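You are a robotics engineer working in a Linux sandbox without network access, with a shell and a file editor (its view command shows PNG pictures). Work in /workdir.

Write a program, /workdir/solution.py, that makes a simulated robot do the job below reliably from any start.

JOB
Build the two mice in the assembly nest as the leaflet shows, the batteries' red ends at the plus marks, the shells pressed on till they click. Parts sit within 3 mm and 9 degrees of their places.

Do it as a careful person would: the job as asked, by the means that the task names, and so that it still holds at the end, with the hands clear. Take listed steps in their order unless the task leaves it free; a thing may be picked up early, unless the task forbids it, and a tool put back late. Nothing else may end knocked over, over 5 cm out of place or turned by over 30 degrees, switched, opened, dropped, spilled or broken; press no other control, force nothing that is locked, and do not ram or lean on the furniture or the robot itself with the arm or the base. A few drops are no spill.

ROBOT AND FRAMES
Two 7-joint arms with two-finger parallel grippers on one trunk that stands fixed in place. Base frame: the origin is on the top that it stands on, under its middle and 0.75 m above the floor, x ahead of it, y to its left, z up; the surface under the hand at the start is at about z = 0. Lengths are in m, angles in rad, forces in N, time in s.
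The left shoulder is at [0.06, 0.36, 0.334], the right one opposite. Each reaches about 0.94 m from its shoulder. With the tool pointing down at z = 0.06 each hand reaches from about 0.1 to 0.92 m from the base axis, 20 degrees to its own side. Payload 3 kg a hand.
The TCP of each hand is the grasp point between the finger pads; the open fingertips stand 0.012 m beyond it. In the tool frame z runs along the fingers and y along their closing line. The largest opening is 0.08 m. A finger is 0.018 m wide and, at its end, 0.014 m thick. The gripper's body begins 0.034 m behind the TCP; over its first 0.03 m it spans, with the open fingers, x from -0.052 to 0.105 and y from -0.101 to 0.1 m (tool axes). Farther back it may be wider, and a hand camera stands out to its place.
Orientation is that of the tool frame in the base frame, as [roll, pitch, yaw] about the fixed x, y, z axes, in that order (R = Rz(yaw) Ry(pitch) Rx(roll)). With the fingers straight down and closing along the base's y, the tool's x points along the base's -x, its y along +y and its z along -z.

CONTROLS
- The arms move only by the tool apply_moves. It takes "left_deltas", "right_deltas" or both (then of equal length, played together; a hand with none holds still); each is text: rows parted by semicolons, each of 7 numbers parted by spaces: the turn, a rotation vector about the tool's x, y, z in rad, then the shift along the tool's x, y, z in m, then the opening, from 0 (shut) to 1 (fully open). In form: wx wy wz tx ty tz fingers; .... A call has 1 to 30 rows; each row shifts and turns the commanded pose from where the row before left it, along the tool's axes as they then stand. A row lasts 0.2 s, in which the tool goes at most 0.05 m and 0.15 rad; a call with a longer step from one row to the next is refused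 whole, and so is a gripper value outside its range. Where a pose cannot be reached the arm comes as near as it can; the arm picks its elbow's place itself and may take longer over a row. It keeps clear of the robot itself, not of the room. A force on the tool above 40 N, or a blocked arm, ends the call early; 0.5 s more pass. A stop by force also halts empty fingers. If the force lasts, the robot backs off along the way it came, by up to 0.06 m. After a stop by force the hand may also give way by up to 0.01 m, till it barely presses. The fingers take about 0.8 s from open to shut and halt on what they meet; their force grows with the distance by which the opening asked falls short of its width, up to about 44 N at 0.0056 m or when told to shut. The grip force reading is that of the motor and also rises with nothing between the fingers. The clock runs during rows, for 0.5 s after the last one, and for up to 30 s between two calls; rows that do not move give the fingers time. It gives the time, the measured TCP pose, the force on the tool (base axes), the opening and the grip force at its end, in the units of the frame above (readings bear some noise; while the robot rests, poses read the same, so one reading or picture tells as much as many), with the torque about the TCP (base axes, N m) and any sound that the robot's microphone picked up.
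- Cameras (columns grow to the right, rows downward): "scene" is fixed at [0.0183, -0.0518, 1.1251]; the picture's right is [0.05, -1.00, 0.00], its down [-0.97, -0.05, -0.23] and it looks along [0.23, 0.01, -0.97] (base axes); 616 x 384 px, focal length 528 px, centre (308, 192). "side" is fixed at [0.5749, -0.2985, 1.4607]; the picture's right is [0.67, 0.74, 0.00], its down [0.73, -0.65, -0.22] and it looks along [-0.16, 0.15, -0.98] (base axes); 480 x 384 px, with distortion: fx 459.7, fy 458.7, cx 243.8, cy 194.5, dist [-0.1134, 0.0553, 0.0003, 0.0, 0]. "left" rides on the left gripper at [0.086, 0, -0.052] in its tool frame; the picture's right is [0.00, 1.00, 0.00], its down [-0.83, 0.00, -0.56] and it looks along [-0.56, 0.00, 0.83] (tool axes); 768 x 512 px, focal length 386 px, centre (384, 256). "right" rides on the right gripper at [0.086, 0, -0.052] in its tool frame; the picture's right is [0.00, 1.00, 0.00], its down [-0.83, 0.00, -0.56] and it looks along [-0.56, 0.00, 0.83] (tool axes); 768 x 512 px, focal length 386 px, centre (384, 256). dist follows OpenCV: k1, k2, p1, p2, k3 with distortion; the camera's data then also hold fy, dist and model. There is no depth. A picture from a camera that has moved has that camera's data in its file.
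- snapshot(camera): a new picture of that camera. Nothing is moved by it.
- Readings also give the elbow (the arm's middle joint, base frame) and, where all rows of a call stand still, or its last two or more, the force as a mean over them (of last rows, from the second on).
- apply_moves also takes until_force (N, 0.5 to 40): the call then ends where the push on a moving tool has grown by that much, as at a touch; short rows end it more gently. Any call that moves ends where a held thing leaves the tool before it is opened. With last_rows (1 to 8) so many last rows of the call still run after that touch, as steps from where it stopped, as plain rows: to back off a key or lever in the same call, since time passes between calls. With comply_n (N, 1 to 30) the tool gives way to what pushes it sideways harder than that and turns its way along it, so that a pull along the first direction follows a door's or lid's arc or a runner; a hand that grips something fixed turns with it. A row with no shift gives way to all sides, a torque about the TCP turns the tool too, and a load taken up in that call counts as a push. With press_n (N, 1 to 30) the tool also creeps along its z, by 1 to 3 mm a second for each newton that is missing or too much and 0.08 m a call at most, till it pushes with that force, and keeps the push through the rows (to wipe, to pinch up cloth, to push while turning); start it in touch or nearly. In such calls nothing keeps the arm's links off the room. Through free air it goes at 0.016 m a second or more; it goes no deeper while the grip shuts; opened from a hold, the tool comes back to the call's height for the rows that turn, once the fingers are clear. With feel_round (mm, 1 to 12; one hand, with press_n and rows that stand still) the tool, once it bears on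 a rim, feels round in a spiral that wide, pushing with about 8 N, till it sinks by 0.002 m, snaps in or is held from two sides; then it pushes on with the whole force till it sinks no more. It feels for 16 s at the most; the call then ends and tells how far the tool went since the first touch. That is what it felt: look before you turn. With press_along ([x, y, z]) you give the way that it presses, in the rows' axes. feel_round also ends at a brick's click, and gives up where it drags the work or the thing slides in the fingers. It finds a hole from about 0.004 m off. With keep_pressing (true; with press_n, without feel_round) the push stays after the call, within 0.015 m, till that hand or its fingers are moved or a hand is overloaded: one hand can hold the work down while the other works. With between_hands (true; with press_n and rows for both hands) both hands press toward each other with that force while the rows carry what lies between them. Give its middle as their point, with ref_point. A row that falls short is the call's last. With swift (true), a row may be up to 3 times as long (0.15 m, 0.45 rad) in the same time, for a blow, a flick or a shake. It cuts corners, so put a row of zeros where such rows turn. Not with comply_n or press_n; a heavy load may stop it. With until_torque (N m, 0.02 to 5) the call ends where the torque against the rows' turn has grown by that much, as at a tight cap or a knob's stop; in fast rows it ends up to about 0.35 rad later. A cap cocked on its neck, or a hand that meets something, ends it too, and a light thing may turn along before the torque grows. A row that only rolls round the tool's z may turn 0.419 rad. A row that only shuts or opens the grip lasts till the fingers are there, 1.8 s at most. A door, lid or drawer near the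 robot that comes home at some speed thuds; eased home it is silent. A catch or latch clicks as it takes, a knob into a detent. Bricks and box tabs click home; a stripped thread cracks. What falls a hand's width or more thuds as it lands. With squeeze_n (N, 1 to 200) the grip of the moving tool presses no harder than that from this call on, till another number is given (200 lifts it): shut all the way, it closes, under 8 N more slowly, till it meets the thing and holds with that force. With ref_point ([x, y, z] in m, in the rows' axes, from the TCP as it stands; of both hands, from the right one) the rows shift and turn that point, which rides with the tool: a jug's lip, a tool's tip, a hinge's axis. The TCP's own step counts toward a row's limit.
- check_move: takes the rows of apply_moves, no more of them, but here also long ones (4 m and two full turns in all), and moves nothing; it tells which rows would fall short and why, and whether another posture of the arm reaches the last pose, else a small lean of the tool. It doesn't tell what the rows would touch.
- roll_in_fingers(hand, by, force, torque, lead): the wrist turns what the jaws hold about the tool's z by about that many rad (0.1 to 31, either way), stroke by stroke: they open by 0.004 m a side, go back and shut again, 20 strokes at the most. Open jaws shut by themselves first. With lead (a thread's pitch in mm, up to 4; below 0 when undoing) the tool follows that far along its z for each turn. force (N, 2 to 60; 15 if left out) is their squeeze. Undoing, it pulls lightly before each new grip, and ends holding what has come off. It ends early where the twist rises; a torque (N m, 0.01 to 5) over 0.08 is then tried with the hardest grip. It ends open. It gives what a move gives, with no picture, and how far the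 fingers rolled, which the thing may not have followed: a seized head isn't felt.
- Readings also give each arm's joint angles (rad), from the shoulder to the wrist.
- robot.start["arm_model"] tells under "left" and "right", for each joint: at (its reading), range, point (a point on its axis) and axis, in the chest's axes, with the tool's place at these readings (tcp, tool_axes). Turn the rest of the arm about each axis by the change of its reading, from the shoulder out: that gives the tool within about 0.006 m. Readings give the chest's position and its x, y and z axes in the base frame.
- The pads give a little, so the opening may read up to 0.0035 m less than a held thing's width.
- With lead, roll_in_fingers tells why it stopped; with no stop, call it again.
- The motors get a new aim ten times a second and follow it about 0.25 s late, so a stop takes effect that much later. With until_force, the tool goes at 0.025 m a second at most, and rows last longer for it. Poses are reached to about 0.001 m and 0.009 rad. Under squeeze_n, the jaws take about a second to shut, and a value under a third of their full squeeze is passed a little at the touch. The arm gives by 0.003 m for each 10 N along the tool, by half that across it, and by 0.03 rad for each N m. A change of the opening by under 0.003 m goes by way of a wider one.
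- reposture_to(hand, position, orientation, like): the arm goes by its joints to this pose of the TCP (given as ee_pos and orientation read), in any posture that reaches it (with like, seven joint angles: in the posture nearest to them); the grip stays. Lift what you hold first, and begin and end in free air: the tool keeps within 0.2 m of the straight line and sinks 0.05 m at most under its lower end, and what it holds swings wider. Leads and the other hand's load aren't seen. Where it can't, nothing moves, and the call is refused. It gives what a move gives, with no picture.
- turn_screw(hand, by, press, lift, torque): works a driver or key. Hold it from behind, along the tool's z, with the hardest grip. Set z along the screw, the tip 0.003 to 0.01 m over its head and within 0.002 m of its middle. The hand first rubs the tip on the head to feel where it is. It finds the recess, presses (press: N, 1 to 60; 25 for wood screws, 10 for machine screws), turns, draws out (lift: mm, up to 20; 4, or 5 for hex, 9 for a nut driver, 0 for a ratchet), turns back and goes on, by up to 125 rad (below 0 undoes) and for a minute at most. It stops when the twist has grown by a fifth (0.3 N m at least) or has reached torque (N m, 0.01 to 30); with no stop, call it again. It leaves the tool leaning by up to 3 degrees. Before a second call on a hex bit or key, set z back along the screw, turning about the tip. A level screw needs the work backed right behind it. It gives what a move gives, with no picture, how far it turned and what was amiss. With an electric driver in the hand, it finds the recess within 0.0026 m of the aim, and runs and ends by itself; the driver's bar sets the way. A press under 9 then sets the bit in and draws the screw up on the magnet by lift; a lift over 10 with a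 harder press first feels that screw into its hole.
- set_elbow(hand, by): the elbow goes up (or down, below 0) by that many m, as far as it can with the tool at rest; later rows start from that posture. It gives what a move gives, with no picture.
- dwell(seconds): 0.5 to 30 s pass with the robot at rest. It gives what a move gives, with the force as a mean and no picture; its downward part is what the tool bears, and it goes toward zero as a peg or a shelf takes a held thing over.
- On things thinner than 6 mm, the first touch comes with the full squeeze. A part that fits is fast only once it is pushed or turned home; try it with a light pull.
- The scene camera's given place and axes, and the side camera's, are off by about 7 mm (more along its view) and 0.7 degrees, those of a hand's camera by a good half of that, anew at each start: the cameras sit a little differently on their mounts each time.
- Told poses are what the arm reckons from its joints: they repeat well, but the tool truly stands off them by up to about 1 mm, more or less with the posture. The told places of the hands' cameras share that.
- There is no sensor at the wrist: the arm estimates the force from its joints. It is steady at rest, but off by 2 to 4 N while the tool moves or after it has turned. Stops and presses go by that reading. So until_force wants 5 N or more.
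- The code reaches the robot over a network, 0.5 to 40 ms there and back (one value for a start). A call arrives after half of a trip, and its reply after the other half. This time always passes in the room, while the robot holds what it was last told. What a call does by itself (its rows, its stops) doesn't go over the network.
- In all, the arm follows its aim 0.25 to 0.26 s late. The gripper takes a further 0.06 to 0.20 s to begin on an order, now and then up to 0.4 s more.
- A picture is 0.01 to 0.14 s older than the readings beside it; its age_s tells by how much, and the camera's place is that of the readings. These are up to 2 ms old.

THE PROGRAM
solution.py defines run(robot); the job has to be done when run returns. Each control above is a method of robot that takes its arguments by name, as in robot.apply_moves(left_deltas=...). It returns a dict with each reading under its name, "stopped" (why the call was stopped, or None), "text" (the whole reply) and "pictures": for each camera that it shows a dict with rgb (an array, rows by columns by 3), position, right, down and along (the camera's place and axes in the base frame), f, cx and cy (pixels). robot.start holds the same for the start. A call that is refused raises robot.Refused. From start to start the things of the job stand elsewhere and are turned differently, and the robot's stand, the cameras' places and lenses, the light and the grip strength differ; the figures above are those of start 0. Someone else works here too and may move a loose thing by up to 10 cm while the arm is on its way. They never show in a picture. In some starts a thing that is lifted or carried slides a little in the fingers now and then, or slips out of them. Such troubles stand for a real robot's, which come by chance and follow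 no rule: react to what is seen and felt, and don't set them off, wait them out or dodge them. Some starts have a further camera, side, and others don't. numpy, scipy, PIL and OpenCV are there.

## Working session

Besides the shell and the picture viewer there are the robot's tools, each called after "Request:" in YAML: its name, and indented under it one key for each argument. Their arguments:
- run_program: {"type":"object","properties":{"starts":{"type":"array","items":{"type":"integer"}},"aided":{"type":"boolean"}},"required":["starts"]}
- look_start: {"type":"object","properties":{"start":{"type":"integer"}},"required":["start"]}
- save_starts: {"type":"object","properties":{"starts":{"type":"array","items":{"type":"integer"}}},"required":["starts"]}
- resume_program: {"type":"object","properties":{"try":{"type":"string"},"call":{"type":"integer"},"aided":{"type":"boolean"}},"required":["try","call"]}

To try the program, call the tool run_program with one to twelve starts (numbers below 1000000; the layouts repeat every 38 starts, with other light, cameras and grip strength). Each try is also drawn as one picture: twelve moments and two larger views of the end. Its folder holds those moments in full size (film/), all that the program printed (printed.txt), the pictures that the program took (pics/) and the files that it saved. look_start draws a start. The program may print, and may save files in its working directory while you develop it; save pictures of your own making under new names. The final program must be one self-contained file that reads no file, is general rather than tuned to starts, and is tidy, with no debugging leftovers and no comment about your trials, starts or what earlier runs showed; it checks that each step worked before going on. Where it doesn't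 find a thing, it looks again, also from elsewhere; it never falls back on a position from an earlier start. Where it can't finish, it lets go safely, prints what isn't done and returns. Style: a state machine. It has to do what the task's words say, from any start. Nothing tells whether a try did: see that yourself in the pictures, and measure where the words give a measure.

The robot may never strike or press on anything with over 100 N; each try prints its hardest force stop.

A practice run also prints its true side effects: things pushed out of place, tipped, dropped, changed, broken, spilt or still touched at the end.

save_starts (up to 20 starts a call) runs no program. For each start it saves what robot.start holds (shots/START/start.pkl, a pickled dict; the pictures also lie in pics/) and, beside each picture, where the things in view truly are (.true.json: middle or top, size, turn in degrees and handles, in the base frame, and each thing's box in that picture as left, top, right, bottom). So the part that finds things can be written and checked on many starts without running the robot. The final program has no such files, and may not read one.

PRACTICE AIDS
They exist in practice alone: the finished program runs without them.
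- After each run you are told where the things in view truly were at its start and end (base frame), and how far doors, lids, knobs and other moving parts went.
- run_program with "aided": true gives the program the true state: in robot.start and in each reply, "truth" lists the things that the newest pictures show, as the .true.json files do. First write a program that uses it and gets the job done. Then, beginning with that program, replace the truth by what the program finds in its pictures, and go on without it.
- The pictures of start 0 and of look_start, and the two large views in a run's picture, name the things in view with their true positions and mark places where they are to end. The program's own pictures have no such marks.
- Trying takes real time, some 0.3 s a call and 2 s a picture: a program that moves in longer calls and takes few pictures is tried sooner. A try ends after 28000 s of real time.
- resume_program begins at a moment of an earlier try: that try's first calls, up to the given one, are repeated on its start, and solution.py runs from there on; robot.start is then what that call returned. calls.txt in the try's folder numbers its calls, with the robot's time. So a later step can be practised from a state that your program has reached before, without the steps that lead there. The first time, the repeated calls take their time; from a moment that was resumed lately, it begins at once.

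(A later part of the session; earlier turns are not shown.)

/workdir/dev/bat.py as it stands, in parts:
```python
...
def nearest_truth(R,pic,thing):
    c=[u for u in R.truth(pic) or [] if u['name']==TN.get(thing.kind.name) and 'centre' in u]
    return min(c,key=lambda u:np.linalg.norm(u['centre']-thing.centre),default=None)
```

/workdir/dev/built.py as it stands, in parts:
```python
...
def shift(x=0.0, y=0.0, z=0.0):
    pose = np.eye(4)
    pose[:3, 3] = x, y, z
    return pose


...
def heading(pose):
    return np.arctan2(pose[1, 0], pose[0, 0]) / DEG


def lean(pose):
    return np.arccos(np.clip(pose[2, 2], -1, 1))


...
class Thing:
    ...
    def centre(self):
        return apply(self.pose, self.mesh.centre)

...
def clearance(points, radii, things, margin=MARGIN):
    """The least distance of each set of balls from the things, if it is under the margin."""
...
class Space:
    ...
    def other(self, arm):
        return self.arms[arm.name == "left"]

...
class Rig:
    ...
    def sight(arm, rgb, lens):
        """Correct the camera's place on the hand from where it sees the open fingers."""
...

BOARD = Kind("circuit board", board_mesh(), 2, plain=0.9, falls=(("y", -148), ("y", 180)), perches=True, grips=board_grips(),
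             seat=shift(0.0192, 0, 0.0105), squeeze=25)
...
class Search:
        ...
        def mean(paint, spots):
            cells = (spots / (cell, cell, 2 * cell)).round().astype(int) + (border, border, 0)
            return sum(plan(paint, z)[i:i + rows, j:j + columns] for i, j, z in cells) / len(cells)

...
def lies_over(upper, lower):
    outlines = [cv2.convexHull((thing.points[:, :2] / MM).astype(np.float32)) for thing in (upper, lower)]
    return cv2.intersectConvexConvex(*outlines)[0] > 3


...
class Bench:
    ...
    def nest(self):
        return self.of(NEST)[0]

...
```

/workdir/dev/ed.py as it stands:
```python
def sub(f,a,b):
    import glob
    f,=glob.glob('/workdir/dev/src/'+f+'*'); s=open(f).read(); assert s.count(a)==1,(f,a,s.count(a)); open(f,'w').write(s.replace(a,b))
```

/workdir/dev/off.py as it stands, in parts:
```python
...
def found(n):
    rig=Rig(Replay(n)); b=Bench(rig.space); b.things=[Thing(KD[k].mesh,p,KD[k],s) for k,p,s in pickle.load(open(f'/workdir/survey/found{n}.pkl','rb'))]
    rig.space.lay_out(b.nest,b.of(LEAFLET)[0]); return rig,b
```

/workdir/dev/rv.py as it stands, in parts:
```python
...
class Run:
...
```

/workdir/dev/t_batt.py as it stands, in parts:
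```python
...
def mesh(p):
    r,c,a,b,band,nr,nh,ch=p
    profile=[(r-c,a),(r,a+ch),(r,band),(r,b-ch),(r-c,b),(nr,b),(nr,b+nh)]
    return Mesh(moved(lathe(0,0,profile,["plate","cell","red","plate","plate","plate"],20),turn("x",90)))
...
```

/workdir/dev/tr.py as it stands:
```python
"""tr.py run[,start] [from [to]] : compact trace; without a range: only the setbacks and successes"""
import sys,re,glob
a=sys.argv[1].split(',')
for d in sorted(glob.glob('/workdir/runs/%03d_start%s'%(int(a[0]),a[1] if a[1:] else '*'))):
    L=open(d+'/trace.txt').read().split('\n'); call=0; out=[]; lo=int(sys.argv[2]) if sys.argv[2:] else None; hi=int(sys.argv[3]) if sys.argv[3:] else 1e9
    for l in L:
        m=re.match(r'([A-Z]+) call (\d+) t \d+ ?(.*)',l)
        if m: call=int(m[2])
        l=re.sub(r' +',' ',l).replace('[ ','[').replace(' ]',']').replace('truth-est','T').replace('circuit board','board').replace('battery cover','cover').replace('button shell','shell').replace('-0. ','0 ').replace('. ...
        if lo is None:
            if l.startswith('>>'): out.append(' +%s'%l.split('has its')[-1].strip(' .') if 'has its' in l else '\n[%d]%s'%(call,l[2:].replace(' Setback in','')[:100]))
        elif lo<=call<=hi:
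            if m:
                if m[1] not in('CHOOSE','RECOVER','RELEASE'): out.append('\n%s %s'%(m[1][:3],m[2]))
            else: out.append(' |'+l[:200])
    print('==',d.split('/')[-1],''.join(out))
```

```bash
cd /workdir/dev; sed -n 260,490p src/j_job.py
```

```text
        self.second_views = []
        pose = gripping(part, pick.grip)
        arm.opening = opening
        rig.move(arm, shift(z=0.028) @ pose, rest=4, until_force=10)
        rig.slide(arm, pose, pace=0.004, until_force=7)
        if arm.pose[2, 3] > pose[2, 3] + 0.002:
            raise Setback(f"the fingers met something {(arm.pose[2, 3] - pose[2, 3]) / MM:.0f} mm above the {part.kind.name}")
        if pick.grip.span > pick.grip.width + MM:      # pads that stand askew first turn the part gently
            rig.jaws(arm, 0, 4)
        rig.jaws(arm, 0, part.kind.squeeze)
        if not pick.grip.width - 0.004 < arm.width < pick.grip.span + 0.002:
            width = arm.width
            rig.jaws(arm, opening)
            if width < 0.002 and part.kind in self.bench.upset:
                self.dismiss(part)
            raise Setback(f"the fingers shut to {width / MM:.1f} mm on the {part.kind.name}")
        square = arm.width < (pick.grip.width + pick.grip.span) / 2
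        nominal = pick.grip.held if square else inverse(pick.grip.tool)
        arm.grip = pose_of(step_of(inverse(arm.pose) @ part.pose @ pick.grip.tool) * (1, 0, 1, 0, 1, 0)) @ nominal
        arm.load, self.tries, self.presses = part, 0, 0
        self.bench.things.remove(part)
        self.planner.spoilt[arm, pick.grip] -= 1.5
        self.planner.spoilt[arm] -= 0.5
        rig.move(arm, shift(z=pick.rise) @ pose)
        return State.INSPECT

    def measure_grip(self, view):
        """Fit the held part; gives how far it has shifted in the fingers."""
        arm, part = self.arm, self.part
        if arm.width < 0.002:
            raise Setback(f"the {part.kind.name} has left the fingers")
        before, middle = arm.grip, shift(*part.mesh.centre)
        others, axes = scene_of(self.bench.around(apply(arm.pose @ before, part.mesh.centre), 0.15)), arm.pose[:3, :3]

        def attempt(slip, slack, reaches, doubt):
            pose, score = fit(part.mesh, arm.pose @ slip @ before, [view], others, slack, reaches, axes)
            grip = upright(part.kind, inverse(arm.pose) @ pose, -UP)
            distance, angle = gap(upright(part.kind, before, -UP) @ middle, grip @ middle)
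            return score - doubt * (0.03 + part.kind.wary * (distance / 0.05 + angle / (250 * DEG))), score, grip

        fits = [attempt(shift(), (1, 0.4, 0.5, 1, 1.5, 1.2), (4, 2, 2), 0)]
        fits += [attempt(slip, (2, 0.5, 2, 2, 6, 3), (12, 4, 2), 1) for slip in SLIPS]
        _, part.score, arm.grip = max(fits, key=lambda found: found[0])
        part.pose = arm.pose @ arm.grip
        points = part.mesh.centre[None] if part.kind.round else part.mesh.points
        return np.linalg.norm(apply(arm.grip, points) - apply(before, points), axis=1).max()

    def inspect(self):
        self.measure_grip(self.rig.look(self.arm))
        doubtful = self.part.score < 0.3 or self.tries >= len(NUDGES)
        self.put = self.planner.destination(replace(self.pick, joints=self.arm.joints), [] if doubtful else self.colours)
        if not self.put:
            raise Setback(f"there is no way to put the {self.part.kind.name} down")
        return State.ALIGN

    # ------------------------------------------------------------ putting down

    def goal(self):
        """The tool's pose that brings the held part to its place."""
        return self.put.target @ inverse(self.arm.grip)

    def align(self):
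        arm, put, rig = self.arm, self.put, self.rig
        self.travel(put)
        rig.move(arm, shift(z=self.part.kind.hover) @ self.goal(), until_force=10)
        view = rig.look(arm)
        if self.measure_grip(view) > 0.003:
            raise Setback(f"the {self.part.kind.name} has shifted in the fingers")
        if put.host:
            self.refit(put.host, view, (1.5, 1.5, 0.6, 0.3, 0.3, 1), (8, 4, 2), [self.part])
        return State.LOWER

    def lower(self):
        arm, put, kind, rig = self.arm, self.put, self.part.kind, self.rig
        goal = shift(z=put.drop) @ self.goal()
        aim = goal @ shift(*NUDGES[self.tries % len(NUDGES)])
        self.tries += 1
        rig.sounds.clear()
        near = 0.01 - put.drop / 2
        if rig.slide(arm, shift(z=kind.hover - put.drop) @ aim, shift(z=near) @ aim, pace=0.005, until_force=8):
            aim = shift(*0.7 * (arm.aim - arm.pose)[:2, 3]) @ aim
            rig.slide(arm, shift(z=near) @ aim, shift(z=-0.005 + put.drop / 3) @ aim, pace=0.001, rest=0, until_force=6)
        clicks = kind.clicks and put.colour

        def height():
            return arm.pose[2, 3] - goal[2, 3]

        if clicks and height() < 0.0045 and not self.heard_click():
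            rig.slide(arm, shift(z=-0.015) @ arm.pose, pace=0.001, rest=0, until_force=22)
        elif not clicks and height() > 0.0015:
            rig.slide(arm, shift(z=-height() - 0.004) @ arm.pose, pace=0.001, rest=0, until_force=9)
        if arm.width < 0.002:
            raise Setback(f"the {kind.name} has left the fingers")
        low, high = (-0.0037 - put.drop, 0.002) if put.host and not clicks else (-np.inf, 0.0045)
        if not low < height() < high and self.tries < 2 * len(NUDGES) and not self.heard_click():
            raise Setback(f"the {kind.name} came to rest {height() / MM:+.1f} mm off its height")
        return State.RELEASE

    def heard_click(self):
        return self.part.kind.clicks and any(word in str(self.rig.sounds) for word in ("snap", "click"))

    def let_go(self, gap):
        arm = self.arm
        self.part.pose = arm.pose @ arm.grip
        self.bench.things.append(self.part)
        arm.load = None
        self.rig.jaws(arm, arm.width + gap)

    def release(self):
        arm, put, part = self.arm, self.put, self.part
        self.let_go(put.gap)
        part.pose = put.target
        self.rig.move(arm, shift(z=0.01) @ arm.aim, pace=0.004, rest=0)
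        if put.colour:
            return State.CHECK
        if lean(part.pose) > 3 * DEG:
            self.bench.upset.add(part.kind)
        self.planner.spoilt[part.kind] += 3
        self.setbacks += 0.5
        self.lift()
        return State.CHOOSE

    def press(self):
        arm, rig = self.put.arm, self.rig
        self.presses += 1
        rig.sounds.clear()
        self.touch_down(self.put, 0.008)
        for force in (20, 30):
            if not self.heard_click():
                rig.slide(arm, shift(z=-0.02) @ arm.pose, pace=0.001, rest=0, until_force=force)
        rig.move(arm, shift(z=0.005) @ arm.pose, rest=0)
        return State.CHECK

    def check(self):
        arm, put, part = self.arm, self.put, self.part
        self.rig.move(arm, shift(z=0.025) @ arm.aim)
        self.rig.jaws(arm, OPEN)
        view = self.rig.look(arm)
        self.refit(put.host, view, (1.5, 1.5, 0.6, 0.3, 0.3, 1), (8, 4, 2))
        part.pose = put.target
        if not self.heard_click():
            self.refit(part, view, (2, 2, 1.5, 2, 2, 3), (10, 4, 2))
        state = (self.heard_click() or part.score > 0.3) and self.judge([put.colour])
        if not state:
            self.bench.upset.add(part.kind)
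            raise Setback(f"the {part.kind.name} doesn't seem to sit in its place")
        self.lift()
        return state

    def judge(self, colours):
        """What follows if the part lies at its place in one of these mice: the next part, or pressing it home."""
        part, middle = self.part, shift(*self.part.mesh.centre)
        for colour, twin in itertools.product(colours, part.kind.twins):
            host = self.bench.mice.get(colour, self.bench.nest)
            distance, angle = gap(host.pose @ part.kind.seat @ twin @ middle, upright(part.kind, part.pose, UP) @ middle)
            if part.kind.clicks and not self.heard_click():
                self.put = self.planner.pressing(part, colour) if distance < 0.006 and angle < 9 * DEG and self.presses < 2 else None
                return self.put and State.PRESS
            if distance < 0.0025 and angle < 6 * DEG:
                self.count_in(colour)
                return State.CHOOSE
        return None

    def count_in(self, colour):
        part, bench = self.part, self.bench
        bench.things.remove(part)
        bench.built.append(part)
        if colour in bench.mice:
            bench.mice[colour].mesh = bench.mice[colour].mesh.joined(part.mesh, part.kind.seat)
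        else:
            bench.mice[colour] = replace(part)
        del self.steps[0][colour]
        self.steps = [step for step in self.steps if step]
        self.planner.spoilt.clear()
        self.planner.missed.clear()
        self.rig.sounds.clear()
        self.search_views, self.setbacks, self.sweeps, self.presses = [], 0, 0, 0
        print(f"The {colour} mouse has its {part.kind.name}.")

    # ------------------------------------------------------------ setbacks and the end

    def lift(self):
        """Rise straight up till the fingers and their load are above all that lies on the bench."""
        arm = self.arm
        lowest = min(arm.pose[2, 3] - TIP, apply(arm.pose @ arm.grip, arm.load.mesh.points)[:, 2].min() if arm.load else np.inf)
        if lowest < CARRY - 0.003:
            self.rig.move(arm, shift(z=CARRY - lowest + arm.pose[2, 3] - arm.aim[2, 3]) @ arm.aim)

    def recover(self):
        arm = self.arm
        if arm.load and arm.width < 0.002:
            self.miss(arm.load.kind, (arm.before + arm.pose)[:3, 3] / 2)
            self.bench.ghosts.clear()
            self.planner.missed.clear()
            arm.load = None
            arm.opening = arm.width
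        self.lift()
        if arm.load:
            return State.INSPECT
        return State.CHOOSE if self.bench.of(NEST) and self.bench.of(LEAFLET) else State.SURVEY

    def finish(self):
        arm = self.arm
        try:
            if arm.load:
                self.lift()
                self.put = self.planner.standing(self.pick, arm.load, arm.grip)
                if self.put:
                    self.rig.swing(arm, self.put.joints, self.put.raised)
        except (Setback, self.rig.robot.Refused) as trouble:
            print(f"Setback while putting the {self.part.kind.name} away: {trouble}")
        try:
            if arm.load:
                self.rig.slide(arm, shift(z=TIP - arm.pose[2, 3]) @ arm.pose, pace=0.004, until_force=6)
                self.let_go(0.008)
            self.lift()
            self.rig.park(arm)
            self.rig.park(self.space.other(arm))
        except (Setback, self.rig.robot.Refused) as trouble:
            print(f"Setback while withdrawing: {trouble}")
        undone = [f"the {colour} mouse's {kind.name}" for step in self.steps for colour, kind in step.items()]
        print("Not built in: " + ", ".join(undone) if undone else "Both mice are built.")
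        return State.DONE


def run(robot):
    Job(robot).run()
```

```bash
cd /workdir/dev; cat src/h_find.py
```

```text
# ---------------------------------------------------------------- finding things

@functools.cache
def pattern(mesh, rest):
    """Spots that a mesh shows from above, as (paint, weight, spots): the most telling paint first, a ring round it last."""
    lying = resting(mesh, rest)
    points = apply(lying, mesh.points)
    low, high = points.min(0), points.max(0)
    step = np.sqrt(np.prod((high - low)[:2])) / 30
    rim = min(2 * MM + 0.25 * high[2], 0.015)
    grid = np.stack(np.meshgrid(*(np.arange(a - rim - 3 * step, b + rim + 3 * step, step) for a, b in zip(low, high[:2]))), -1)
    above = View(None, (1e4, 0.5, 0.5), shift(z=10) @ turn("x", 180), [])
    pixels = above.project(level(grid.reshape(-1, 2), 0))
    depth, _, paint, owner = above.cast(pixels, [(mesh, lying)])
    inside = (owner == 0) & (paint > 0)
    away = ndimage.distance_transform_edt(~inside.reshape(grid.shape[:2])).ravel() * step
    spots = apply(above.pose, above.rays(pixels) * np.where(inside, depth, 10 - min(high[2] / 2, 0.01))[:, None])
    paints, counts = np.unique(paint[inside], return_counts=True)
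    shares = np.sqrt(counts) / np.sqrt(counts).sum()
    telling = counts * np.linalg.norm(tone(PAINT_COLOURS[paints]) - tone(PAINT_COLOURS[0]), axis=1) ** 2
    groups = [(paints[k], shares[k], inside & (paint == paints[k])) for k in np.argsort(-telling)]
    groups.append((groups[0][0], -0.6, (away > rim) & (away < rim + 2 * step)))
    random = np.random.default_rng(0)
    return [(paint, weight, apply(inverse(lying), random.permutation(spots[chosen])[:int(50 * abs(weight)) + 2]))
            for paint, weight, chosen in groups]


def resting(mesh, rest):
    """The pose of a mesh that is turned over by rest and lies on the level z = 0, its middle over the origin."""
    turned = turn(*rest) @ shift(*-mesh.centre)
    return shift(z=-apply(turned, mesh.points)[:, 2].min()) @ turned


def likeness(view, mesh, pose, rest=FLAT):
    """How well the colours in a view fit a mesh at a pose."""
    means = [sample(view.evidence(paint), view.project(apply(pose, spots))).mean() for paint, _, spots in pattern(mesh, rest)]
    return weigh(means, mesh, rest)


def weigh(means, mesh, rest):
    """One score from the evidence for each part of a pattern; without its most telling paint it is nothing."""
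    return np.minimum(2 * means[0], 1) * sum(mean * np.float32(weight) for mean, (_, weight, _) in zip(means, pattern(mesh, rest)))


class Search:
    """A search for things in a few views, in which some known things are blanked out."""

    def __init__(self, views, blanked, supports):
        self.views = [(view, view.covered(view.fingers + scene_of(blanked))) for view in views]
        self.others, self.supports = blanked + supports, supports

    def _plan(self, paint, origin, cell, shape):
        """The evidence for a paint on a level grid; near views count most."""
        total, weight = np.full(shape, 1e-7, np.float32), np.full(shape, 1e-6, np.float32)
        x, y = (origin[k] + cell * np.arange(shape[k], dtype=np.float32) for k in (0, 1))
        for view, covered in self.views:
            local = inverse(view.pose)[:3] @ np.array([(0, cell, 0, 0), (cell, 0, 0, 0), (*origin, 1)]).T
            lens = np.array([(view.focal, 0, view.middle[0]), (0, view.focal, view.middle[1]), (0, 0, 1)])
            free, evidence = (cv2.warpPerspective(image, lens @ local, shape[::-1], flags=cv2.INTER_LINEAR | cv2.WARP_INVERSE_MAP)
                              for image in ((~covered).astype(np.float32), view.evidence(paint)))
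            ahead = local[2, 0] * np.arange(shape[1]) + local[2, 1] * np.arange(shape[0])[:, None] + local[2, 2] > 0
            place = view.pose[:3, 3].tolist()
            worth = (free > 0.99) * ahead * (0.1 / ((x[:, None] - place[0]) ** 2 + (y - place[1]) ** 2 + place[2] ** 2)) ** 5
            total, weight = total + worth * evidence, weight + worth
        return (total / weight).astype(np.float32)

    def _seeds(self, kind, rest, area, count):
        """Poses within an area (two corners) at which the colours suggest a kind of thing, best first."""
        mesh, lying = kind.mesh, resting(kind.mesh, rest)
        size = np.ptp(apply(lying, mesh.points), axis=0)[:2].min()
        cell = np.clip(size / 14, 2 * MM, 6 * MM)
        low, border = np.array(area[0]), int((mesh.radius + 0.03) / cell)
        rows, columns = ((area[1] - low) / cell).astype(int) + 1
        shape = rows + 2 * border, columns + 2 * border
        plan = functools.cache(lambda paint, z: self._plan(paint, (*(low - border * cell), z * 2 * cell), cell, shape))

        def mean(paint, spots):
            cells = (spots / (cell, cell, 2 * cell)).round().astype(int) + (border, border, 0)
            return sum(plan(paint, z)[i:i + rows, j:j + columns] for i, j, z in cells) / len(cells)

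        turned = [turn("z", yaw) @ lying for yaw in kind.yaws]
        scores = np.array([weigh([mean(paint, apply(pose, spots)) for paint, _, spots in pattern(mesh, rest)], mesh, rest)
                           for pose in turned])
        seeds, reach, least = [], int(0.7 * size / cell) + 1, max(0.12, 0.45 * scores.max())
        for _ in range(count):
            _, i, j = np.unravel_index(scores.argmax(), scores.shape)
            if scores[:, i, j].max() < least:
                break
            window = scores[:, max(i - reach, 0):i + reach + 1, max(j - reach, 0):j + reach + 1]
            enough = 0.75 * window.max()
            while window.max() > enough:
                which, k, m = np.unravel_index(window.argmax(), window.shape)
                seeds.append(shift(*(low + cell * np.array([max(i - reach, 0) + k, max(j - reach, 0) + m]))) @ turned[which])
                window[np.cos((np.array(kind.yaws) - kind.yaws[which]) * DEG) > 0.6] = 0
            window[:] = 0
        return seeds

    def _traces(self, kind, rest, area, count, tile=48, border=96):
        """Poses within an area at which the edges in the first view suggest a kind of thing, best first."""
        (view, covered), mesh, lying = self.views[0], kind.mesh, resting(kind.mesh, rest)
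        grain = np.pad(view.grain * ~covered, ((0, 0), (border, border), (border, border)))
        height, peaks = apply(lying, mesh.centre)[2], []
        for middle in np.mgrid[tile:covered.shape[1]:2 * tile, tile:covered.shape[0]:2 * tile].reshape(2, -1).T:
            spot = view.on_level(middle[None], height)[0]
            if np.abs(np.clip(spot[:2], *area) - spot[:2]).max() > 0.04 or np.linalg.norm(spot - view.pose[:3, 3]) > 0.4:
                continue
            for turned in (turn("z", yaw) @ lying for yaw in range(0, 180 if rest is FLAT else 360, 20)):
                edges = Edges(view, mesh, shift(*spot[:2]) @ turned, [], 1)
                marks = np.c_[np.abs(edges.across @ BEARINGS.T).argmax(1), edges.pixels.round() + border - tile].astype(int)[::2]
                if len(marks) > 10:
                    match = np.average([grain[k, j:j + 2 * tile:2, i:i + 2 * tile:2] for k, i, j in marks], 0, edges.worth[::2])
                    peaks.append((match.max(), middle - tile + 2 * np.array(np.unravel_index(match.argmax(), match.shape))[::-1], turned))
        seeds = []
        for _, pixel, turned in sorted(peaks, key=lambda peak: -peak[0])[:20 * count]:
            ground = height_of(self.supports, view.on_level(pixel[None], height + 0.005)[0])
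            spot = view.on_level(pixel[None], height + ground)[0, :2]
            if (np.clip(spot, *area) == spot).all() and sum(np.linalg.norm(spot - seed[:2, 3]) < mesh.radius for seed in seeds) < 2:
                seeds.append(shift(*spot) @ turned)
        return seeds[:count]

    def _clearest(self, mesh, rest, pose):
        """The close views that show all of a thing, or else the nearest that does, or else those that show most of it."""
        spots = apply(pose, np.vstack([spots for _, weight, spots in pattern(mesh, rest) if weight > 0]))
        shares, distances = {}, {view: np.linalg.norm(view.pose[:3, 3] - spots.mean(0)) for view, _ in self.views}
        for view, covered in self.views:
            pixels = view.project(spots)
            column, row = pixels[view.inside(pixels)].astype(int).T
            shares[view] = (~covered[row, column]).sum() / len(spots)
        whole = sorted((view for view in shares if shares[view] > 0.9), key=distances.get)
        most = [view for view in sorted(shares, key=shares.get, reverse=True)[:2] if shares[view] > 0.15]
        return [view for view in whole if distances[view] < 0.25] or whole[:1] or most

    def settle(self, kind, pose):
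        """The thing that the views show at about this pose."""
        mesh, centre = kind.mesh, apply(pose, kind.mesh.centre)
        rest = kind.rest_at(pose)
        others, views = nearby(self.others, centre, mesh.radius), self._clearest(mesh, rest, pose)
        if not views:
            return Thing(mesh, pose, kind)
        toward = views[0].pose[:3, 3] - centre
        reach = int(np.clip((0.003 + mesh.radius / 8) * views[0].focal / np.linalg.norm(toward), 5, 18))

        def attempt(seed, rise, tilt):
            found, score = fit(mesh, seed, views, scene_of(others), (8, 8, rise, tilt, tilt, 10), (reach, 4, 2))
            return Thing(mesh, upright(kind, found, UP), kind, score + max(likeness(view, mesh, found, rest) for view in views))

        best = attempt(pose, 0.35, 0.4) if rest is FLAT else attempt(pose, 1, 5)
        if self.supports and not (kind in (WHEEL, RECEIVER) and rest is FLAT) and clearance(centre[None], mesh.radius, others) < 0:
            ways = range(0, 360, 60) if 0.3 < best.score < 1.25 else ()
            for seed in [best.pose] + [about(centre, turn("z", way) @ turn("y", 18) @ turn("z", -way)) @ pose for way in ways]:
                leaning = attempt(shift(*toward * 0.005 / toward[2]) @ seed, 6, 8)
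                best = leaning if leaning.score > best.score + 0.03 else best
        return best

    def candidates(self, kind, rests, area):
        """Things of a kind that may lie in an area, each with its score."""
        for rest in rests:
            for pose in (self._traces if kind is WHEEL else self._seeds)(kind, rest, area, kind.seeds):
                yield self.settle(kind, shift(z=height_of(self.supports, apply(pose, kind.mesh.centre))) @ pose)


def overlap(a, b):
    """Whether the middle of either thing lies over the other."""
    def over(one, other):
        spot = apply(inverse(other.pose), np.r_[one.centre[:2], other.centre[2]])
        return (np.abs(spot - other.mesh.centre) < (other.mesh.high - other.mesh.low) / 2 + 2 * MM).all()
    return over(a, b) or over(b, a)


def coincides(thing, others):
    return any(np.linalg.norm(thing.centre - other.centre) < thing.mesh.radius / 2 for other in others)


def favour(things, likelier, margin):
    """The things, without those that don't score better by a margin than a likelier one in the same place."""
    return [thing for thing in things if thing in likelier or not any(
        overlap(thing, other) and other.score > max(other.kind.least, thing.score - margin) for other in likelier)]


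def lies_over(upper, lower):
    outlines = [cv2.convexHull((thing.points[:, :2] / MM).astype(np.float32)) for thing in (upper, lower)]
    return cv2.intersectConvexConvex(*outlines)[0] > 3


def scene_of(things):
    return [(thing.mesh, thing.pose) for thing in things]


def nearby(things, point, distance):
    return [thing for thing in things if np.linalg.norm(thing.centre - point) < thing.mesh.radius + distance + 0.03]


def height_of(things, point):
    """How high the things reach at a point."""
    above = View(None, (1e4, 0.5, 0.5), shift(*point[:2], 1) @ turn("x", 180), [])
    depth = above.cast(np.array([(0.0, 0.0), (40, 40), (-40, -40)]), scene_of(things))[0]
    return max(1 - np.median(depth), 0)


class Bench:
    """What is known to lie on the bench."""

    def __init__(self, space):
        self.space = space
        self.things = []
        self.mice = {}              # by colour: the base in the nest, with all that is built on it
        self.built = []             # the parts that are in the mice
        self.ghosts = []            # things that a closer look didn't bear out
        self.upset = set()          # kinds that have fallen or been moved, and may lie anyhow

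    def of(self, *kinds):
        return [thing for thing in self.things if thing.kind in kinds]

    @property
    def nest(self):
        return self.of(NEST)[0]

    @property
    def parts(self):
        return [thing for thing in self.things if thing.kind.grips]

    def around(self, point, distance, without=None):
        return [thing for thing in nearby(self.things + list(self.mice.values()), point, distance) if thing is not without]

    def missing(self):
        wanted = Counter({kind: kind.count for tier in SEARCH_ORDER for kind in tier})
        return wanted - Counter(thing.kind for thing in self.things + self.built)

    def area(self, kind):
        """The corners of the area where a kind of thing may lie."""
        if kind is NEST:
            return np.array([(0.05, -0.6), (0.5, 0.5)])
        x, y = self.nest.pose[:2, 3]
        if kind is LEAFLET:
            return np.array([(x + 0.19, y - 0.1), (x + 0.3, y + 0.11)])
        return np.array([(-0.06, y - 0.62), (0.71, y + 0.6)] if kind in self.upset else [(-0.02, y - 0.54), (0.68, y + 0.495)])

    def scan(self, views, stale=(), window=(-np.inf, np.inf)):
        """Look within a window (two corners) for all that is missing, and afresh for the stale things; gives what was found."""
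        self.things = [thing for thing in self.things if thing not in stale]
        known = len(self.things)
        for tier in SEARCH_ORDER:
            wanted, found = self.missing(), []
            for kind in tier:
                if wanted[kind] and (kind is NEST or self.of(NEST)):
                    hints = [thing for thing in stale if thing.kind is kind]
                    found += self._candidates(kind, views, np.clip(self.area(kind), *window), hints)
            taken = [thing for thing in self.built if thing.kind in tier]
            for thing in sorted((thing for thing in found if not coincides(thing, taken)), key=lambda thing: -thing.score):
                if thing.score > thing.kind.least and wanted[thing.kind] > 0 and not any(overlap(thing, other) for other in self.of(*tier)):
                    self.things.append(thing)
                    wanted[thing.kind] -= 1
        return self.things[known:]

    def _candidates(self, kind, views, area, hints):
        mice = list(self.mice.values())
        supports = self.of(NEST, HOLDER) + mice if kind.perches or kind is WHEEL or kind in self.upset else []
        if kind not in self.upset:
            supports = [thing for thing in supports if thing not in mice]
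        search = Search(views, [thing for thing in self.space.stands + self.things + mice if thing not in supports], supports)
        guesses = [holder.pose @ CRADLE for holder in self.of(HOLDER)] if kind is WHEEL else []
        rests = () if kind in (WHEEL, LEAFLET) else kind.rests
        if kind is LEAFLET:     # its print hides its colour, so its whole area is tried
            guesses = [shift(*spot) for spot in itertools.product(*map(np.arange, *area, (0.025, 0.025)))]
        if kind in self.upset:
            guesses += [mouse.pose @ kind.seat for mouse in mice if kind not in BASES.values()]
            rests = kind.rests + kind.falls
        guessed = [search.settle(kind, pose) for pose in guesses]
        areas = [area] + [hint.centre[:2] + [(-0.025,), (0.025,)] for hint in hints if kind in self.upset]
        found = guessed + [thing for area in areas for thing in search.candidates(kind, rests, area)]
        ghosts = [ghost for ghost in self.ghosts if ghost.kind is kind]
        found = [search.settle(kind, hint.pose) for hint in hints] + [thing for thing in found if not coincides(thing, ghosts)]
        if kind is RECEIVER:    # the cap of a lying one looks like a standing one, and its plug much like the table
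            return favour(found, [thing for thing in found if abs(thing.pose[2, 2]) < 0.5], 0.38)
        if kind is BOARD:       # its underside has few edges, which are easily matched
            return favour(found, [thing for thing in found if thing.pose[2, 2] > 0], 0.2)
        return favour(found, guessed, 0.15) if kind is WHEEL else found
```

```bash
cd /workdir/dev; cat bat.py t_why.py t_stuck.py rv.py calls.py| head -170; python tr.py 29,51 | cut -c1-200 | head -70
```

```text
"""bench_at(R,n,pic): the bench roughly as the program knew it when it took a picture"""
from rv import *
import re
def built_at(R,pic):
    out=[]
    for l in open(R.dir+'/trace.txt'):
        m=re.search(r'pic (\d+)',l)
        if m and int(m[1])>=pic: break
        m=re.match(r'>> The (\w+) mouse has its (.*)\.',l)
        if m: out.append((m[1],KD[m[2]]))
    return out
def bench_at(R,n,pic):
    rig,b=found(n%38)
    for f in R.fits:
        if f[2]=='nest' and f[0]<=pic: b.nest.pose=f[4]
    T=[t for i in range(pic) for t in R.truth(i+1) or []]
    for c,k in built_at(R,pic):
        if c in b.mice: b.mice[c].mesh=b.mice[c].mesh.joined(k.mesh,k.seat)
        else: b.mice[c]=Thing(k.mesh,b.nest.pose@k.seat,k)
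        b.built.append(Thing(k.mesh,b.mice[c].pose@k.seat,k))
    for c,m in b.mice.items():
        for f in R.fits:
            if f[0]<=pic and f[2]==m.kind.name and f[3] is not None: m.pose=f[4]
    now=[t for t in R.truth(pic) if 'centre' in t]
    b.things=[t for t in b.things if not t.kind.grips or any(u['name']==TN[t.kind.name] and np.linalg.norm(u['centre']-t.centre)<.006 for u in now)]
    return rig,b
def nearest_truth(R,pic,thing):
    c=[u for u in R.truth(pic) or [] if u['name']==TN.get(thing.kind.name) and 'centre' in u]
    return min(c,key=lambda u:np.linalg.norm(u['centre']-thing.centre),default=None)
from off import *
def why(sp,a,q,others):
    b=a.balls(q); r=a.radii; L=a.ball_links; o=sp.other(a); out,far,root=L>1,L>3,L<=1
    return dict(table=clearance(b[:,out],r[out],[TABLE]).min(),fix=clearance(b[:,out],r[out],sp.fixed).min(),tall=clearance(b[:,out],r[out],sp.tall).min(),things=clearance(b[:,out],r[out],others).min(),berth=clearance(b[:,far],r[far],sp.berths).min(),other=ball_gap(b,r,o.balls(o.rest),o.radii).min()-SHY_OF_OTHER,self=ball_gap(b[:,far],r[far],b[:,root],r[root]).min()-SHY_OF_SELF)
for arg in sys.argv[1:]:
    n,x,y=arg.split(','); rig,b=found(int(n)); P=Planner(rig.space,b); sp=rig.space; p=min(b.parts,key=lambda t:np.hypot(*(t.centre[:2]-(float(x),float(y)))))
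    others=[t for t in b.around(p.centre,.3,p) if not t.kind.grips or t.kind is WHEEL]; close=P._in_the_way(others,p.centre); res=[]
    for g in p.kind.grips:
        if lean(p.pose@g.tool)<LEVEL: continue
        pose=gripping(p,g); f=finger_cost(pose,g.span,.006,close)
        for a in rig.arms:
            j,s=a.postures(np.array([pose,shift(z=.07)@pose]))
            for k in np.flatnonzero(np.isfinite(s).all(0))[::2]:
                w=why(sp,a,j[:,k],others); res.append((min(w.values())-(.02 if np.isinf(f) else 0),a.name,g,f,pose,w))
    res.sort(key=lambda t:-t[0]); seen=set(); print(n,p.kind.name,(p.centre*1e3).round(1),'lean %.0f'%(lean(p.pose)/DEG))
    for m,an,g,f,pose,w in res:
        if g in seen: continue
        seen.add(g); print('  ',an,'cost %.1f w%.0f'%(g.cost,g.width*1e3),'tilt %.0f cam %.1f'%(180-lean(pose)/DEG,pose[2,0]),'f %.1f'%f,{k:round(float(v)*1e3) for k,v in w.items() if v<.008})
        if len(seen)>7: break
from off import *
def topdown(rig,b,c,half=.13,size=330):
    v=View(None,(size/2/half*10,size/2,size/2),shift(c[0],c[1],10)@turn('z',-90)@turn('x',180),[])
    px=np.stack(np.meshgrid(np.arange(size),np.arange(size)),-1).reshape(-1,2).astype(float)
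    T=[t for t in nearby(b.things+rig.space.stands,c,half*1.3)]
    col=np.vstack([v.cast(p,scene_of(T))[1] for p in np.array_split(px,12)])
    return (255*np.clip(col/2,0,1)**.7).astype(np.uint8).reshape(size,size,3)
if __name__=='__main__':
  ims=[]
  for arg in sys.argv[1:]:
    n,x,y=arg.split(','); rig,b=found(int(n)); P=Planner(rig.space,b); p=min(b.parts,key=lambda t:np.hypot(*(t.centre[:2]-(float(x),float(y)))))
    others=[t for t in b.around(p.centre,.3,p) if not t.kind.grips or t.kind is WHEEL]; close=P._in_the_way(others,p.centre); ok=[]; rooms={a.name:[] for a in rig.arms}
    for g in p.kind.grips:
        pose=p.pose@g.tool
        if lean(pose)>LEVEL and np.isfinite(finger_cost(pose,g.span,.006,close)):
            ok.append(g)
            for a in rig.arms:
                j,s=a.postures(np.array([pose,shift(z=.07)@pose])); f=np.isfinite(s).all(0)
                if f.any(): rooms[a.name].append(rig.space.body_room(a,j[:,f],others+[TABLE],rig.space.other(a).rest).min(0).max())
    print(n,p.kind.name,p.centre.round(3),'r',[float(round(np.hypot(*(p.centre-a.shoulder)[:2]),2)) for a in rig.arms],'fingers ok',len(ok),{k:(len(v),float(round(max(v)*1e3,1)) if v else None) for k,v in rooms.items()})
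    ims.append(label(topdown(rig,b,p.centre),n))
  save('a',tile(ims,5))
"""offline access to a recorded run: R=Run(dir|'19' |'19,0'); R.view(pic), R.fits, R.truth(pic); CLI: rv.py run pic[:kind] ... -> v/rv.png"""
from off import *
import glob
def rundir(r):
    if os.path.isdir(str(r)): return r
    a=str(r).split(','); return sorted(glob.glob('/workdir/runs/%03d_start%s'%(int(a[0]),a[1] if a[1:] else '*')))[0]
class Run:
    def __init__(s,r):
        s.dir=rundir(r); s.start,s.calls=pickle.load(open(s.dir+'/rec.pkl','rb')); s.fits=pickle.load(open(s.dir+'/fits.pkl','rb'))
        s.snaps=[(k,c[1]['camera'],c[2]) for k,c in enumerate(s.calls) if c[0]=='snapshot']; s.tint={}
        for k,cam,r in s.snaps:
            if cam not in s.tint: s.tint[cam]=unit(np.median(s.raw(r,cam)[200:].reshape(-1,3),axis=0))*3**.5
    def raw(s,r,cam): return cv2.imdecode(r['pictures'][cam]['rgb'],1).astype(np.float32)
    def truth(s,pic): return s.snaps[pic-1][2].get('truth')
    def view(s,pic):
        k,cam,r=s.snaps[pic-1]; p=r['pictures'][cam]; rgb=s.raw(r,cam); rgb/=(s.tint[cam]*np.median(rgb[200::4,::4])).astype(np.float32)
        f=next((f for f in s.fits if f[0]==pic),None)
        if f is None: return View(rgb,(p['f'],p['cx'],p['cy']),camera_pose(p),[])
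        v=View(rgb,(p['f'],p['cx'],p['cy']),f[5],[(fingers_mesh(round(f[7]/MM,1)),f[6])]); v.tool=f[6]; return v
    def at(s,pic): return [(f[1],f[2],f[3] or KD[f[2]].mesh,f[4],[(KD[n].mesh,p) for n,p in f[8]]) for f in s.fits if f[0]==pic]
if __name__=='__main__':
    R=Run(sys.argv[1]); ims=[]
    for a in sys.argv[2:]:
        pic,*key=a.split(':'); pic=int(pic); v=R.view(pic)
        if key==['raw']: ims.append(label(cv2.resize((255*np.clip(v.rgb[::-1,::-1]/2.3,0,1)**.7).astype(np.uint8),(630,420),interpolation=cv2.INTER_AREA),a)); continue
        for tag,name,m,p,o in R.at(pic):
            if not key or key[0] in name: ims.append(label(draw(v,[(m,p,o)]),'%d %s %s'%(pic,tag,name)))
    save('rv',tile(ims,min(len(ims),3 if len(ims)!=4 else 2)))
"""calls.py run,start from to : the calls and their replies in brief"""
from rv import *
R=Run(sys.argv[1])
for k in range(int(sys.argv[2]),int(sys.argv[3])+1):
    name,kw,r=R.calls[k-1]
    if name=='snapshot': print(k,'snapshot'); continue
    if isinstance(r,str): print(k,name,'REFUSED'); continue
    a=kw.get('hand') or ('left' if 'left_deltas' in kw else 'right'); rows=kw.get(a+'_deltas','').split(';')
    o={x:v for x,v in kw.items() if x in('until_force','press_n','squeeze_n')}
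    print(k,name[:5],a[0],len(rows),o or '','t%.1f'%r['time_s'],(np.array(r[a+'_ee_pos'])*1e3).round(1),'F',np.array(r[a+'_force']).round(1),'w%.1f'%(r[a+'_width']*1e3),(r['stopped'] or '')[:int(os.environ.get('W',70))],r.get('heard') or '',np.array(r[a+'_joint angles']).round(2) if os.environ.get('Q') else '')
== 029_start51 
[82] PLAN: there is no way to grip the battery
[84] PLAN: there is no way to grip the battery
[86] PLAN: there is no way to grip the battery
[88] PLAN: there is no way to grip the battery
[90] PLAN: there is no way to grip the battery
[92] PLAN: there is no way to grip the battery
[94] PLAN: there is no way to grip the battery
[96] PLAN: there is no way to grip the battery
[98] PLAN: there is no way to grip the battery
[100] PLAN: there is no way to grip the battery
[102] PLAN: there is no way to grip the battery
[104] PLAN: there is no way to grip the battery
[106] PLAN: there is no way to grip the battery
[108] PLAN: there is no way to grip the battery
[108] Not built in: the white mouse's white base, the blue mouse's blue base, the white mouse's board, th
```

```bash
cd /workdir/dev; cat > e1.py <<'E'
from bat import *
import t_why
R=Run('29,51')
for f in R.fits:
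    if f[2] in('leaflet','battery','nest') and f[0]<20: print(f[0],f[1],f[2],(f[4][:3,3]*1e3).round(1),'hd %.1f lean %.1f'%(heading(f[4]),lean(f[4])/DEG))
for t in R.start['truth']:
    if 'centre' in t and t['name'] in ('leaflet','battery','assembly nest') or 'leaf' in t['name'] or 'nest' in t['name']: print(t['name'],t.get('centre'),t.get('turn'),t.get('size'))
rig,b=found(13)
for t in b.things:
    if t.kind in (LEAFLET,BATTERY,NEST): print(t.kind.name,(t.pose[:3,3]*1e3).round(1),heading(t.pose),lean(t.pose)/DEG)
E
python e1.py; python t_why.py 13,.436,-.105; grep -n "def leaflet_mesh" -A12 src/b_models.py; grep -n "def nest_mesh" -A16 src/b_models.py
```

```text
7 survey refit nest [365.5 -59.6  -0.6] hd -0.0 lean 0.2
7 survey found battery [ 435.4 -104.8   14.8] hd -124.9 lean 2.7
8 examine found battery [ 435.9 -104.9    9.7] hd -125.0 lean 0.6
9 examine found battery [ 435.3 -104.     9.7] hd -124.9 lean 0.6
13 examine found battery [ 435.3 -105.1    9.6] hd -125.0 lean 2.7
18 examine found battery [ 435.1 -105.3    9.6] hd -124.9 lean 2.7
19 examine found battery [ 435.5 -105.2    9.7] hd -124.9 lean 1.5
leaflet [0.619, -0.06, 0.133] None [0.42, 0.193, 0.265]
nest [364.  -58.3   0.2] -0.24504528995982158 0.20978265866958526
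leaflet [619.8 -59.8  -0.2] -0.12929006786440525 0.8106007489351781
battery [190.8 -31.6   5.1] 27.561546507465735 0.0033279990506504603
battery [ 434.7 -104.3   13. ] -125.74201823294796 0.0046149496744676555
13 battery [ 434.5 -104.2   13. ] lean 0
   left cost 0.0 w10 tilt 0 cam 0.0 f 0.0 {}
   left cost 0.0 w10 tilt 0 cam -0.0 f 0.0 {}
   left cost 3.1 w10 tilt 24 cam 0.4 f 0.0 {}
   left cost 4.1 w10 tilt 24 cam 0.4 f 0.0 {}
   left cost 4.4 w10 tilt 14 cam 0.2 f 0.0 {}
   left cost 5.2 w10 tilt 14 cam 0.2 f 0.0 {}
   left cost 4.7 w10 tilt 24 cam 0.4 f 0.0 {}
   left cost 5.4 w10 tilt 24 cam 0.4 f 0.0 {}
110:def leaflet_mesh():
111-    """A card that leans away from the robot, on a prop."""
112-    top = level(oblong(38, 0, 1, 420), 265)
113-    return Mesh(loft([level(oblong(-96, 0, 1, 420), 0), top], "paper")
114-                + loft([level(oblong(1, 0, 191, 420), 0), top + (1.5, 0, 0)], "table"))
115-
116-
117-def plinth_mesh():
118-    def outline(side, rear):
119-        return np.vstack([np.roll(circle(0, 0, 72), 2, axis=0)[:5], [(5, side), (-rear, 0.7 * side), (-rear, -0.7 * side), (5, -side)]])
120-    return Mesh(prism(outline(98, 155), 0, 18, "white") + prism(outline(74, 135), 0, 100, "white")
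121-                + lathe(0, 0, [(70, 100), (60, 150), (60, 330)], "white", 12))
122-
97:def nest_mesh():
98-    solids = loft([level(oblong(0, 0, 159.8 - cut, 229.6 - cut), z) for cut, z in ((0, 0), (0, 7), (2, 8))], "plate")
99-    for y in (-55, 55):
100-        solids += box(0, y, 91.8, 31.7, 8, 19.6, "black")
101-        for x, out in itertools.product((45.8, -45.6), (-1, 1)):
102-            solids += lathe(x, y + out * (25 if x > 0 else 26.5), [(3.9, 8), (3.9, 24.6), (1.8, 27.8)], "cream", 10)
103-    return Mesh(solids)
104-
105-
106-def holder_mesh():
107-    return Mesh(box(0, 0, 80, 170, 0, 11.8, "slate") + fork(0, 5.3, 11.8, 24.1, "hole") + fork(0, -5.3, 11.8, 24.1, "hole"))
108-
109-
110-def leaflet_mesh():
111-    """A card that leans away from the robot, on a prop."""
112-    top = level(oblong(38, 0, 1, 420), 265)
113-    return Mesh(loft([level(oblong(-96, 0, 1, 420), 0), top], "paper")
```

```bash
cd /workdir/dev; cat > e1.py <<'E'
from bat import *
def grounded(thing,toward,others):
    rises=np.arange(-3.5,6.1,0.5)*MM
    steps=rises[:,None]*toward/toward[2]
    room=clearance(thing.points+steps[:,None],0,others+[TABLE],3.5*MM)
    return replace(thing,pose=shift(*steps[np.argmin(np.abs(room)+np.abs(rises)/4)])@thing.pose)
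rows=[]
for d in sorted(glob.glob('/workdir/runs/02[5-9]_start*')):
    try: R=Run(d)
    except Exception as e: print(d,'no'); continue
    n=int(d.split('start')[1]); rig,b=found(n%38)
    for f in R.fits:
        if f[2]=='nest': b.nest.pose=f[4]
        if f[1]=='examine found' and f[2] in('battery','circuit board','board'):
            k=KD[f[2]]; t=Thing(k.mesh,f[4],k); u=nearest_truth(R,f[0],t)
            if not u or np.linalg.norm(u['centre']-t.centre)>.012: continue
            sup=[s for s in b.of(NEST,HOLDER) if clearance(t.centre[None],t.mesh.radius,[s])<0]
            if not sup: continue
            g=grounded(t,f[5][:3,3]-t.centre,sup)
            rows.append((n,f[0],f[2][:4],lean(t.pose)/DEG,u['centre'][2]*1e3,(t.centre-u['centre'])[2]*1e3,(g.centre-u['centre'])[2]*1e3))
    del R
for k in ('batt','boar','circ'):
    a=np.array([r[5:] for r in rows if r[2]==k])
    if len(a): print(k,len(a),'mean',a.mean(0).round(2),'rms',np.sqrt((a**2).mean(0)).round(2),'max',np.abs(a).max(0).round(1))
for r in rows:
    if max(abs(r[5]),abs(r[6]))>1.8: print('%d pic %d %s lean %.0f z %.0f  before %.1f after %.1f'%r)
E
python e1.py
```

```text
batt 40 mean [-2.33  0.13] rms [2.6  0.32] max [3.4 0.6]
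circ 44 mean [-0.51 -0.35] rms [1.55 1.46] max [8.4 8.4]
17 pic 8 batt lean 2 z 13  before -2.1 after 0.4
382 pic 35 circ lean 17 z 22  before -1.8 after -0.3
386 pic 8 batt lean 0 z 13  before -2.1 after -0.1
386 pic 12 batt lean 0 z 13  before -2.1 after -0.1
387 pic 8 batt lean 2 z 13  before -2.2 after 0.3
387 pic 35 circ lean 16 z 7  before 8.4 after 8.4
44 pic 8 batt lean 0 z 13  before -2.1 after 0.4
44 pic 12 batt lean 0 z 13  before -2.1 after 0.4
45 pic 8 batt lean 1 z 13  before -2.8 after 0.2
45 pic 11 batt lean 1 z 13  before -3.0 after 0.0
45 pic 13 batt lean 2 z 13  before -2.6 after 0.4
50 pic 11 batt lean 1 z 13  before -2.5 after 0.0
50 pic 16 batt lean 1 z 13  before -2.5 after 0.5
50 pic 21 batt lean 1 z 13  before -2.5 after 0.5
50 pic 26 batt lean 1 z 13  before -2.5 after 0.5
50 pic 31 batt lean 2 z 13  before -2.0 after 0.5
51 pic 8 batt lean 1 z 13  before -3.3 after -0.3
51 pic 9 batt lean 1 z 13  before -3.3 after -0.3
51 pic 13 batt lean 3 z 13  before -3.4 after 0.6
51 pic 18 batt lean 3 z 13  before -3.4 after 0.6
51 pic 19 batt lean 2 z 13  before -3.4 after 0.1
51 pic 20 batt lean 2 z 13  before -3.4 after 0.1
51 pic 21 batt lean 2 z 13  before -3.4 after 0.1
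51 pic 22 batt lean 2 z 13  before -3.4 after 0.1
51 pic 23 batt lean 2 z 13  before -3.3 after 0.2
51 pic 24 batt lean 2 z 13  before -3.3 after 0.2
51 pic 25 batt lean 2 z 13  before -3.3 after 0.2
51 pic 26 batt lean 2 z 13  before -3.4 after 0.1
51 pic 27 batt lean 2 z 13  before -3.4 after 0.1
51 pic 28 batt lean 1 z 13  before -3.2 after 0.3
51 pic 29 batt lean 2 z 13  before -3.3 after 0.2
51 pic 30 batt lean 2 z 13  before -3.3 after 0.2
51 pic 31 batt lean 2 z 13  before -3.4 after 0.1
```

```bash
cd /workdir/dev; cp -r src src_bak6; cat > e1.py <<'E'
from ed import sub
sub('h_','''                best = leaning if leaning.score > best.score + 0.03 else best
''','''                best = leaning if leaning.score > best.score + 0.03 else best
            if all(other.kind in (NEST, HOLDER) for other in others if lies_over(best, other)):
                best.pose = grounding(best, toward, others) @ best.pose
''')
sub('h_','''def overlap(a, b):''','''def grounding(thing, sight, others):
    """The shift along the line of sight, which one picture hardly tells, that makes a thing rest on what is under it."""
    rises = np.arange(-3.5, 6.1, 0.5) * MM
    shifts = rises[:, None] * sight / sight[2]
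    room = clearance(thing.points + shifts[:, None], 0, others + [TABLE], 3.5 * MM)
    return shift(*shifts[np.argmin(np.abs(room) + np.abs(rises) / 4)])


def overlap(a, b):''')
E
python e1.py
W=150 Q=1 python calls.py 29,43 60 67; echo; W=150 Q=1 python calls.py 29,52 402 409;  python tr.py 29,43 55 70 | cut -c1-180;  python tr.py 29,52 395 412 | cut -c1-180
```

```text
60 repos r 1  t110.3 [ 84.3 182.3  86.3] F [ 2.4 -3.  -1.3] w79.9   [ 0.76  0.51  0.64  2.32 -0.94  0.27  0.53]
61 apply r 4 {'until_force': 10} t112.2 [ 84.5 182.2  58.8] F [-2.6  1.2  0.1] w79.9   [ 0.84  0.57  0.54  2.28 -1.03  0.22  0.61]
62 snapshot
63 apply r 5 {'until_force': 10} t114.4 [ 84.9 182.2  41.5] F [ 1.8 -0.1 -0.1] w69.9   [ 0.89  0.61  0.48  2.26 -1.08  0.2   0.65]
64 apply r 9 {'until_force': 7} t116.6 [ 84.9 182.   13.8] F [ 0.   0.1 -3.2] w69.9 stopped in row 9 (right hand): the force on the tool passed its limit at 40 N (the readings are from after the stop); the commanded pose is now the me  [ 0.97  0.68  0.39  2.21 -1.17  0.16  0.73]
65 apply r 3 {'squeeze_n': 200} t118.2 [ 84.9 182.   13.7] F [ 0.1  0.  -3. ] w55.9   [ 0.97  0.68  0.39  2.21 -1.17  0.16  0.73]
66 apply r 6  t119.9 [ 84.8 181.8  85.8] F [-0.7  1.6 -3.3] w55.9   [ 0.77  0.51  0.63  2.32 -0.92  0.26  0.51]
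67 snapshot

402 repos l 1  t774.5 [327.9 441.9  87.1] F [-0.2 -1.  -1.2] w80.1   [-0.4  -0.08  0.12  2.94  0.    0.52 -3.19]
403 apply l 4 {'until_force': 10} t776.6 [327.7 441.4  59.4] F [-0.9  2.   2. ] w80.1   [-0.41  0.05  0.11  2.93 -0.04  0.4  -3.15]
404 snapshot
405 apply l 5 {'until_force': 10} t778.7 [326.7 441.6  42.6] F [ 1.1 -1.4 -0.7] w68.9   [-0.41  0.12  0.1   2.92 -0.08  0.34 -3.13]
406 apply l 9 {'until_force': 7} t781.0 [326.6 441.6  14.3] F [-1.   1.4 -0.2] w68.9 stopped in row 9 (left hand): the force on the tool passed its limit at 40 N (the readings are from after the stop); the commanded pose is now the mea  [-0.39  0.25  0.06  2.88 -0.13  0.25 -3.09]
407 apply l 3 {'squeeze_n': 200} t782.3 [326.5 441.6  14.2] F [-1.5  1.3 -0.2] w55.7   [-0.39  0.25  0.06  2.88 -0.13  0.25 -3.09]
408 apply l 6  t784.0 [326.6 441.8  86.6] F [-0.5  0.7 -1.8] w55.7   [-0.42 -0.08  0.13  2.94  0.01  0.52 -3.19]
409 snapshot
== 029_start43 
PLA 55 | pick right grip 12 cost 0.6 total 8.4 gap 12 [85.3 176.5 8] ['white'] [0.7 0.5 0.7 2.3 -0.9 0.3 0.5] T [0.7 0.5 -0] tilt 0/0
GRA 55 | refit white base [0.2 0.1 -0.5 0.1 -0.2 0.1] 0.79 pic 14 T [0.6 0.6 0.5] tilt 0/0 | call 64 apply_moves stopped in row 9 (right hand): the force on the tool passed its lim
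INS 66 | grip [0 -0.1 0] [0 0 -0.1] moved 0.2 score 0.49 w 55.9 pic 15 T [0.6 -0.2 1.4] tilt 0/0 | put None cost 1.3 [154.4 140.1 14.3] [0.7 0.4 0.6 2.3 0 0.5 -1.9]
ALI 67 | grip [0 0 -0] [-0.2 0 -0.1] moved 0.1 score 0.62 w 55.9 pic 16 T [0.1 -0.2 0.7] tilt 0/0
== 029_start52 
EXA 395 | found holder 1.30; white cover 1.59; white shell 1.57 pic 83
PLA 399 | pick left grip 36 cost 0.6 total 7.8 gap 12 [343.7 445.6 15.2] ['white'] [-0.4 -0.1 0.1 2.9 0 0.5 -3.2] T [-0.7 0.4 -0.2] tilt 0/0
GRA 399 | refit white shell [-0.8 0.3 0 -0.2 0.2 0.1] 0.80 pic 84 T [0.1 0.2 -0.1] tilt 0/0 | call 406 apply_moves stopped in row 9 (left hand): the force on the tool passed its li
INS 408 | grip [0.3 0 -0] [0 -0.2 0.3] moved 0.5 score 0.57 w 55.7 pic 85 T [0.7 -0.1 -0.3] tilt 0/1 | put None cost 0.4 [327.8 -68.3 14.3] [0.9 0.4 0.1 2.2 0 0.8 -2.9]
ALI 409 | grip [0.1 0 -0.1] [-0.1 0.3 0.2] moved 0.3 score 0.56 w 55.7 pic 86 T [0 0.3 0.4] tilt 0/0
```

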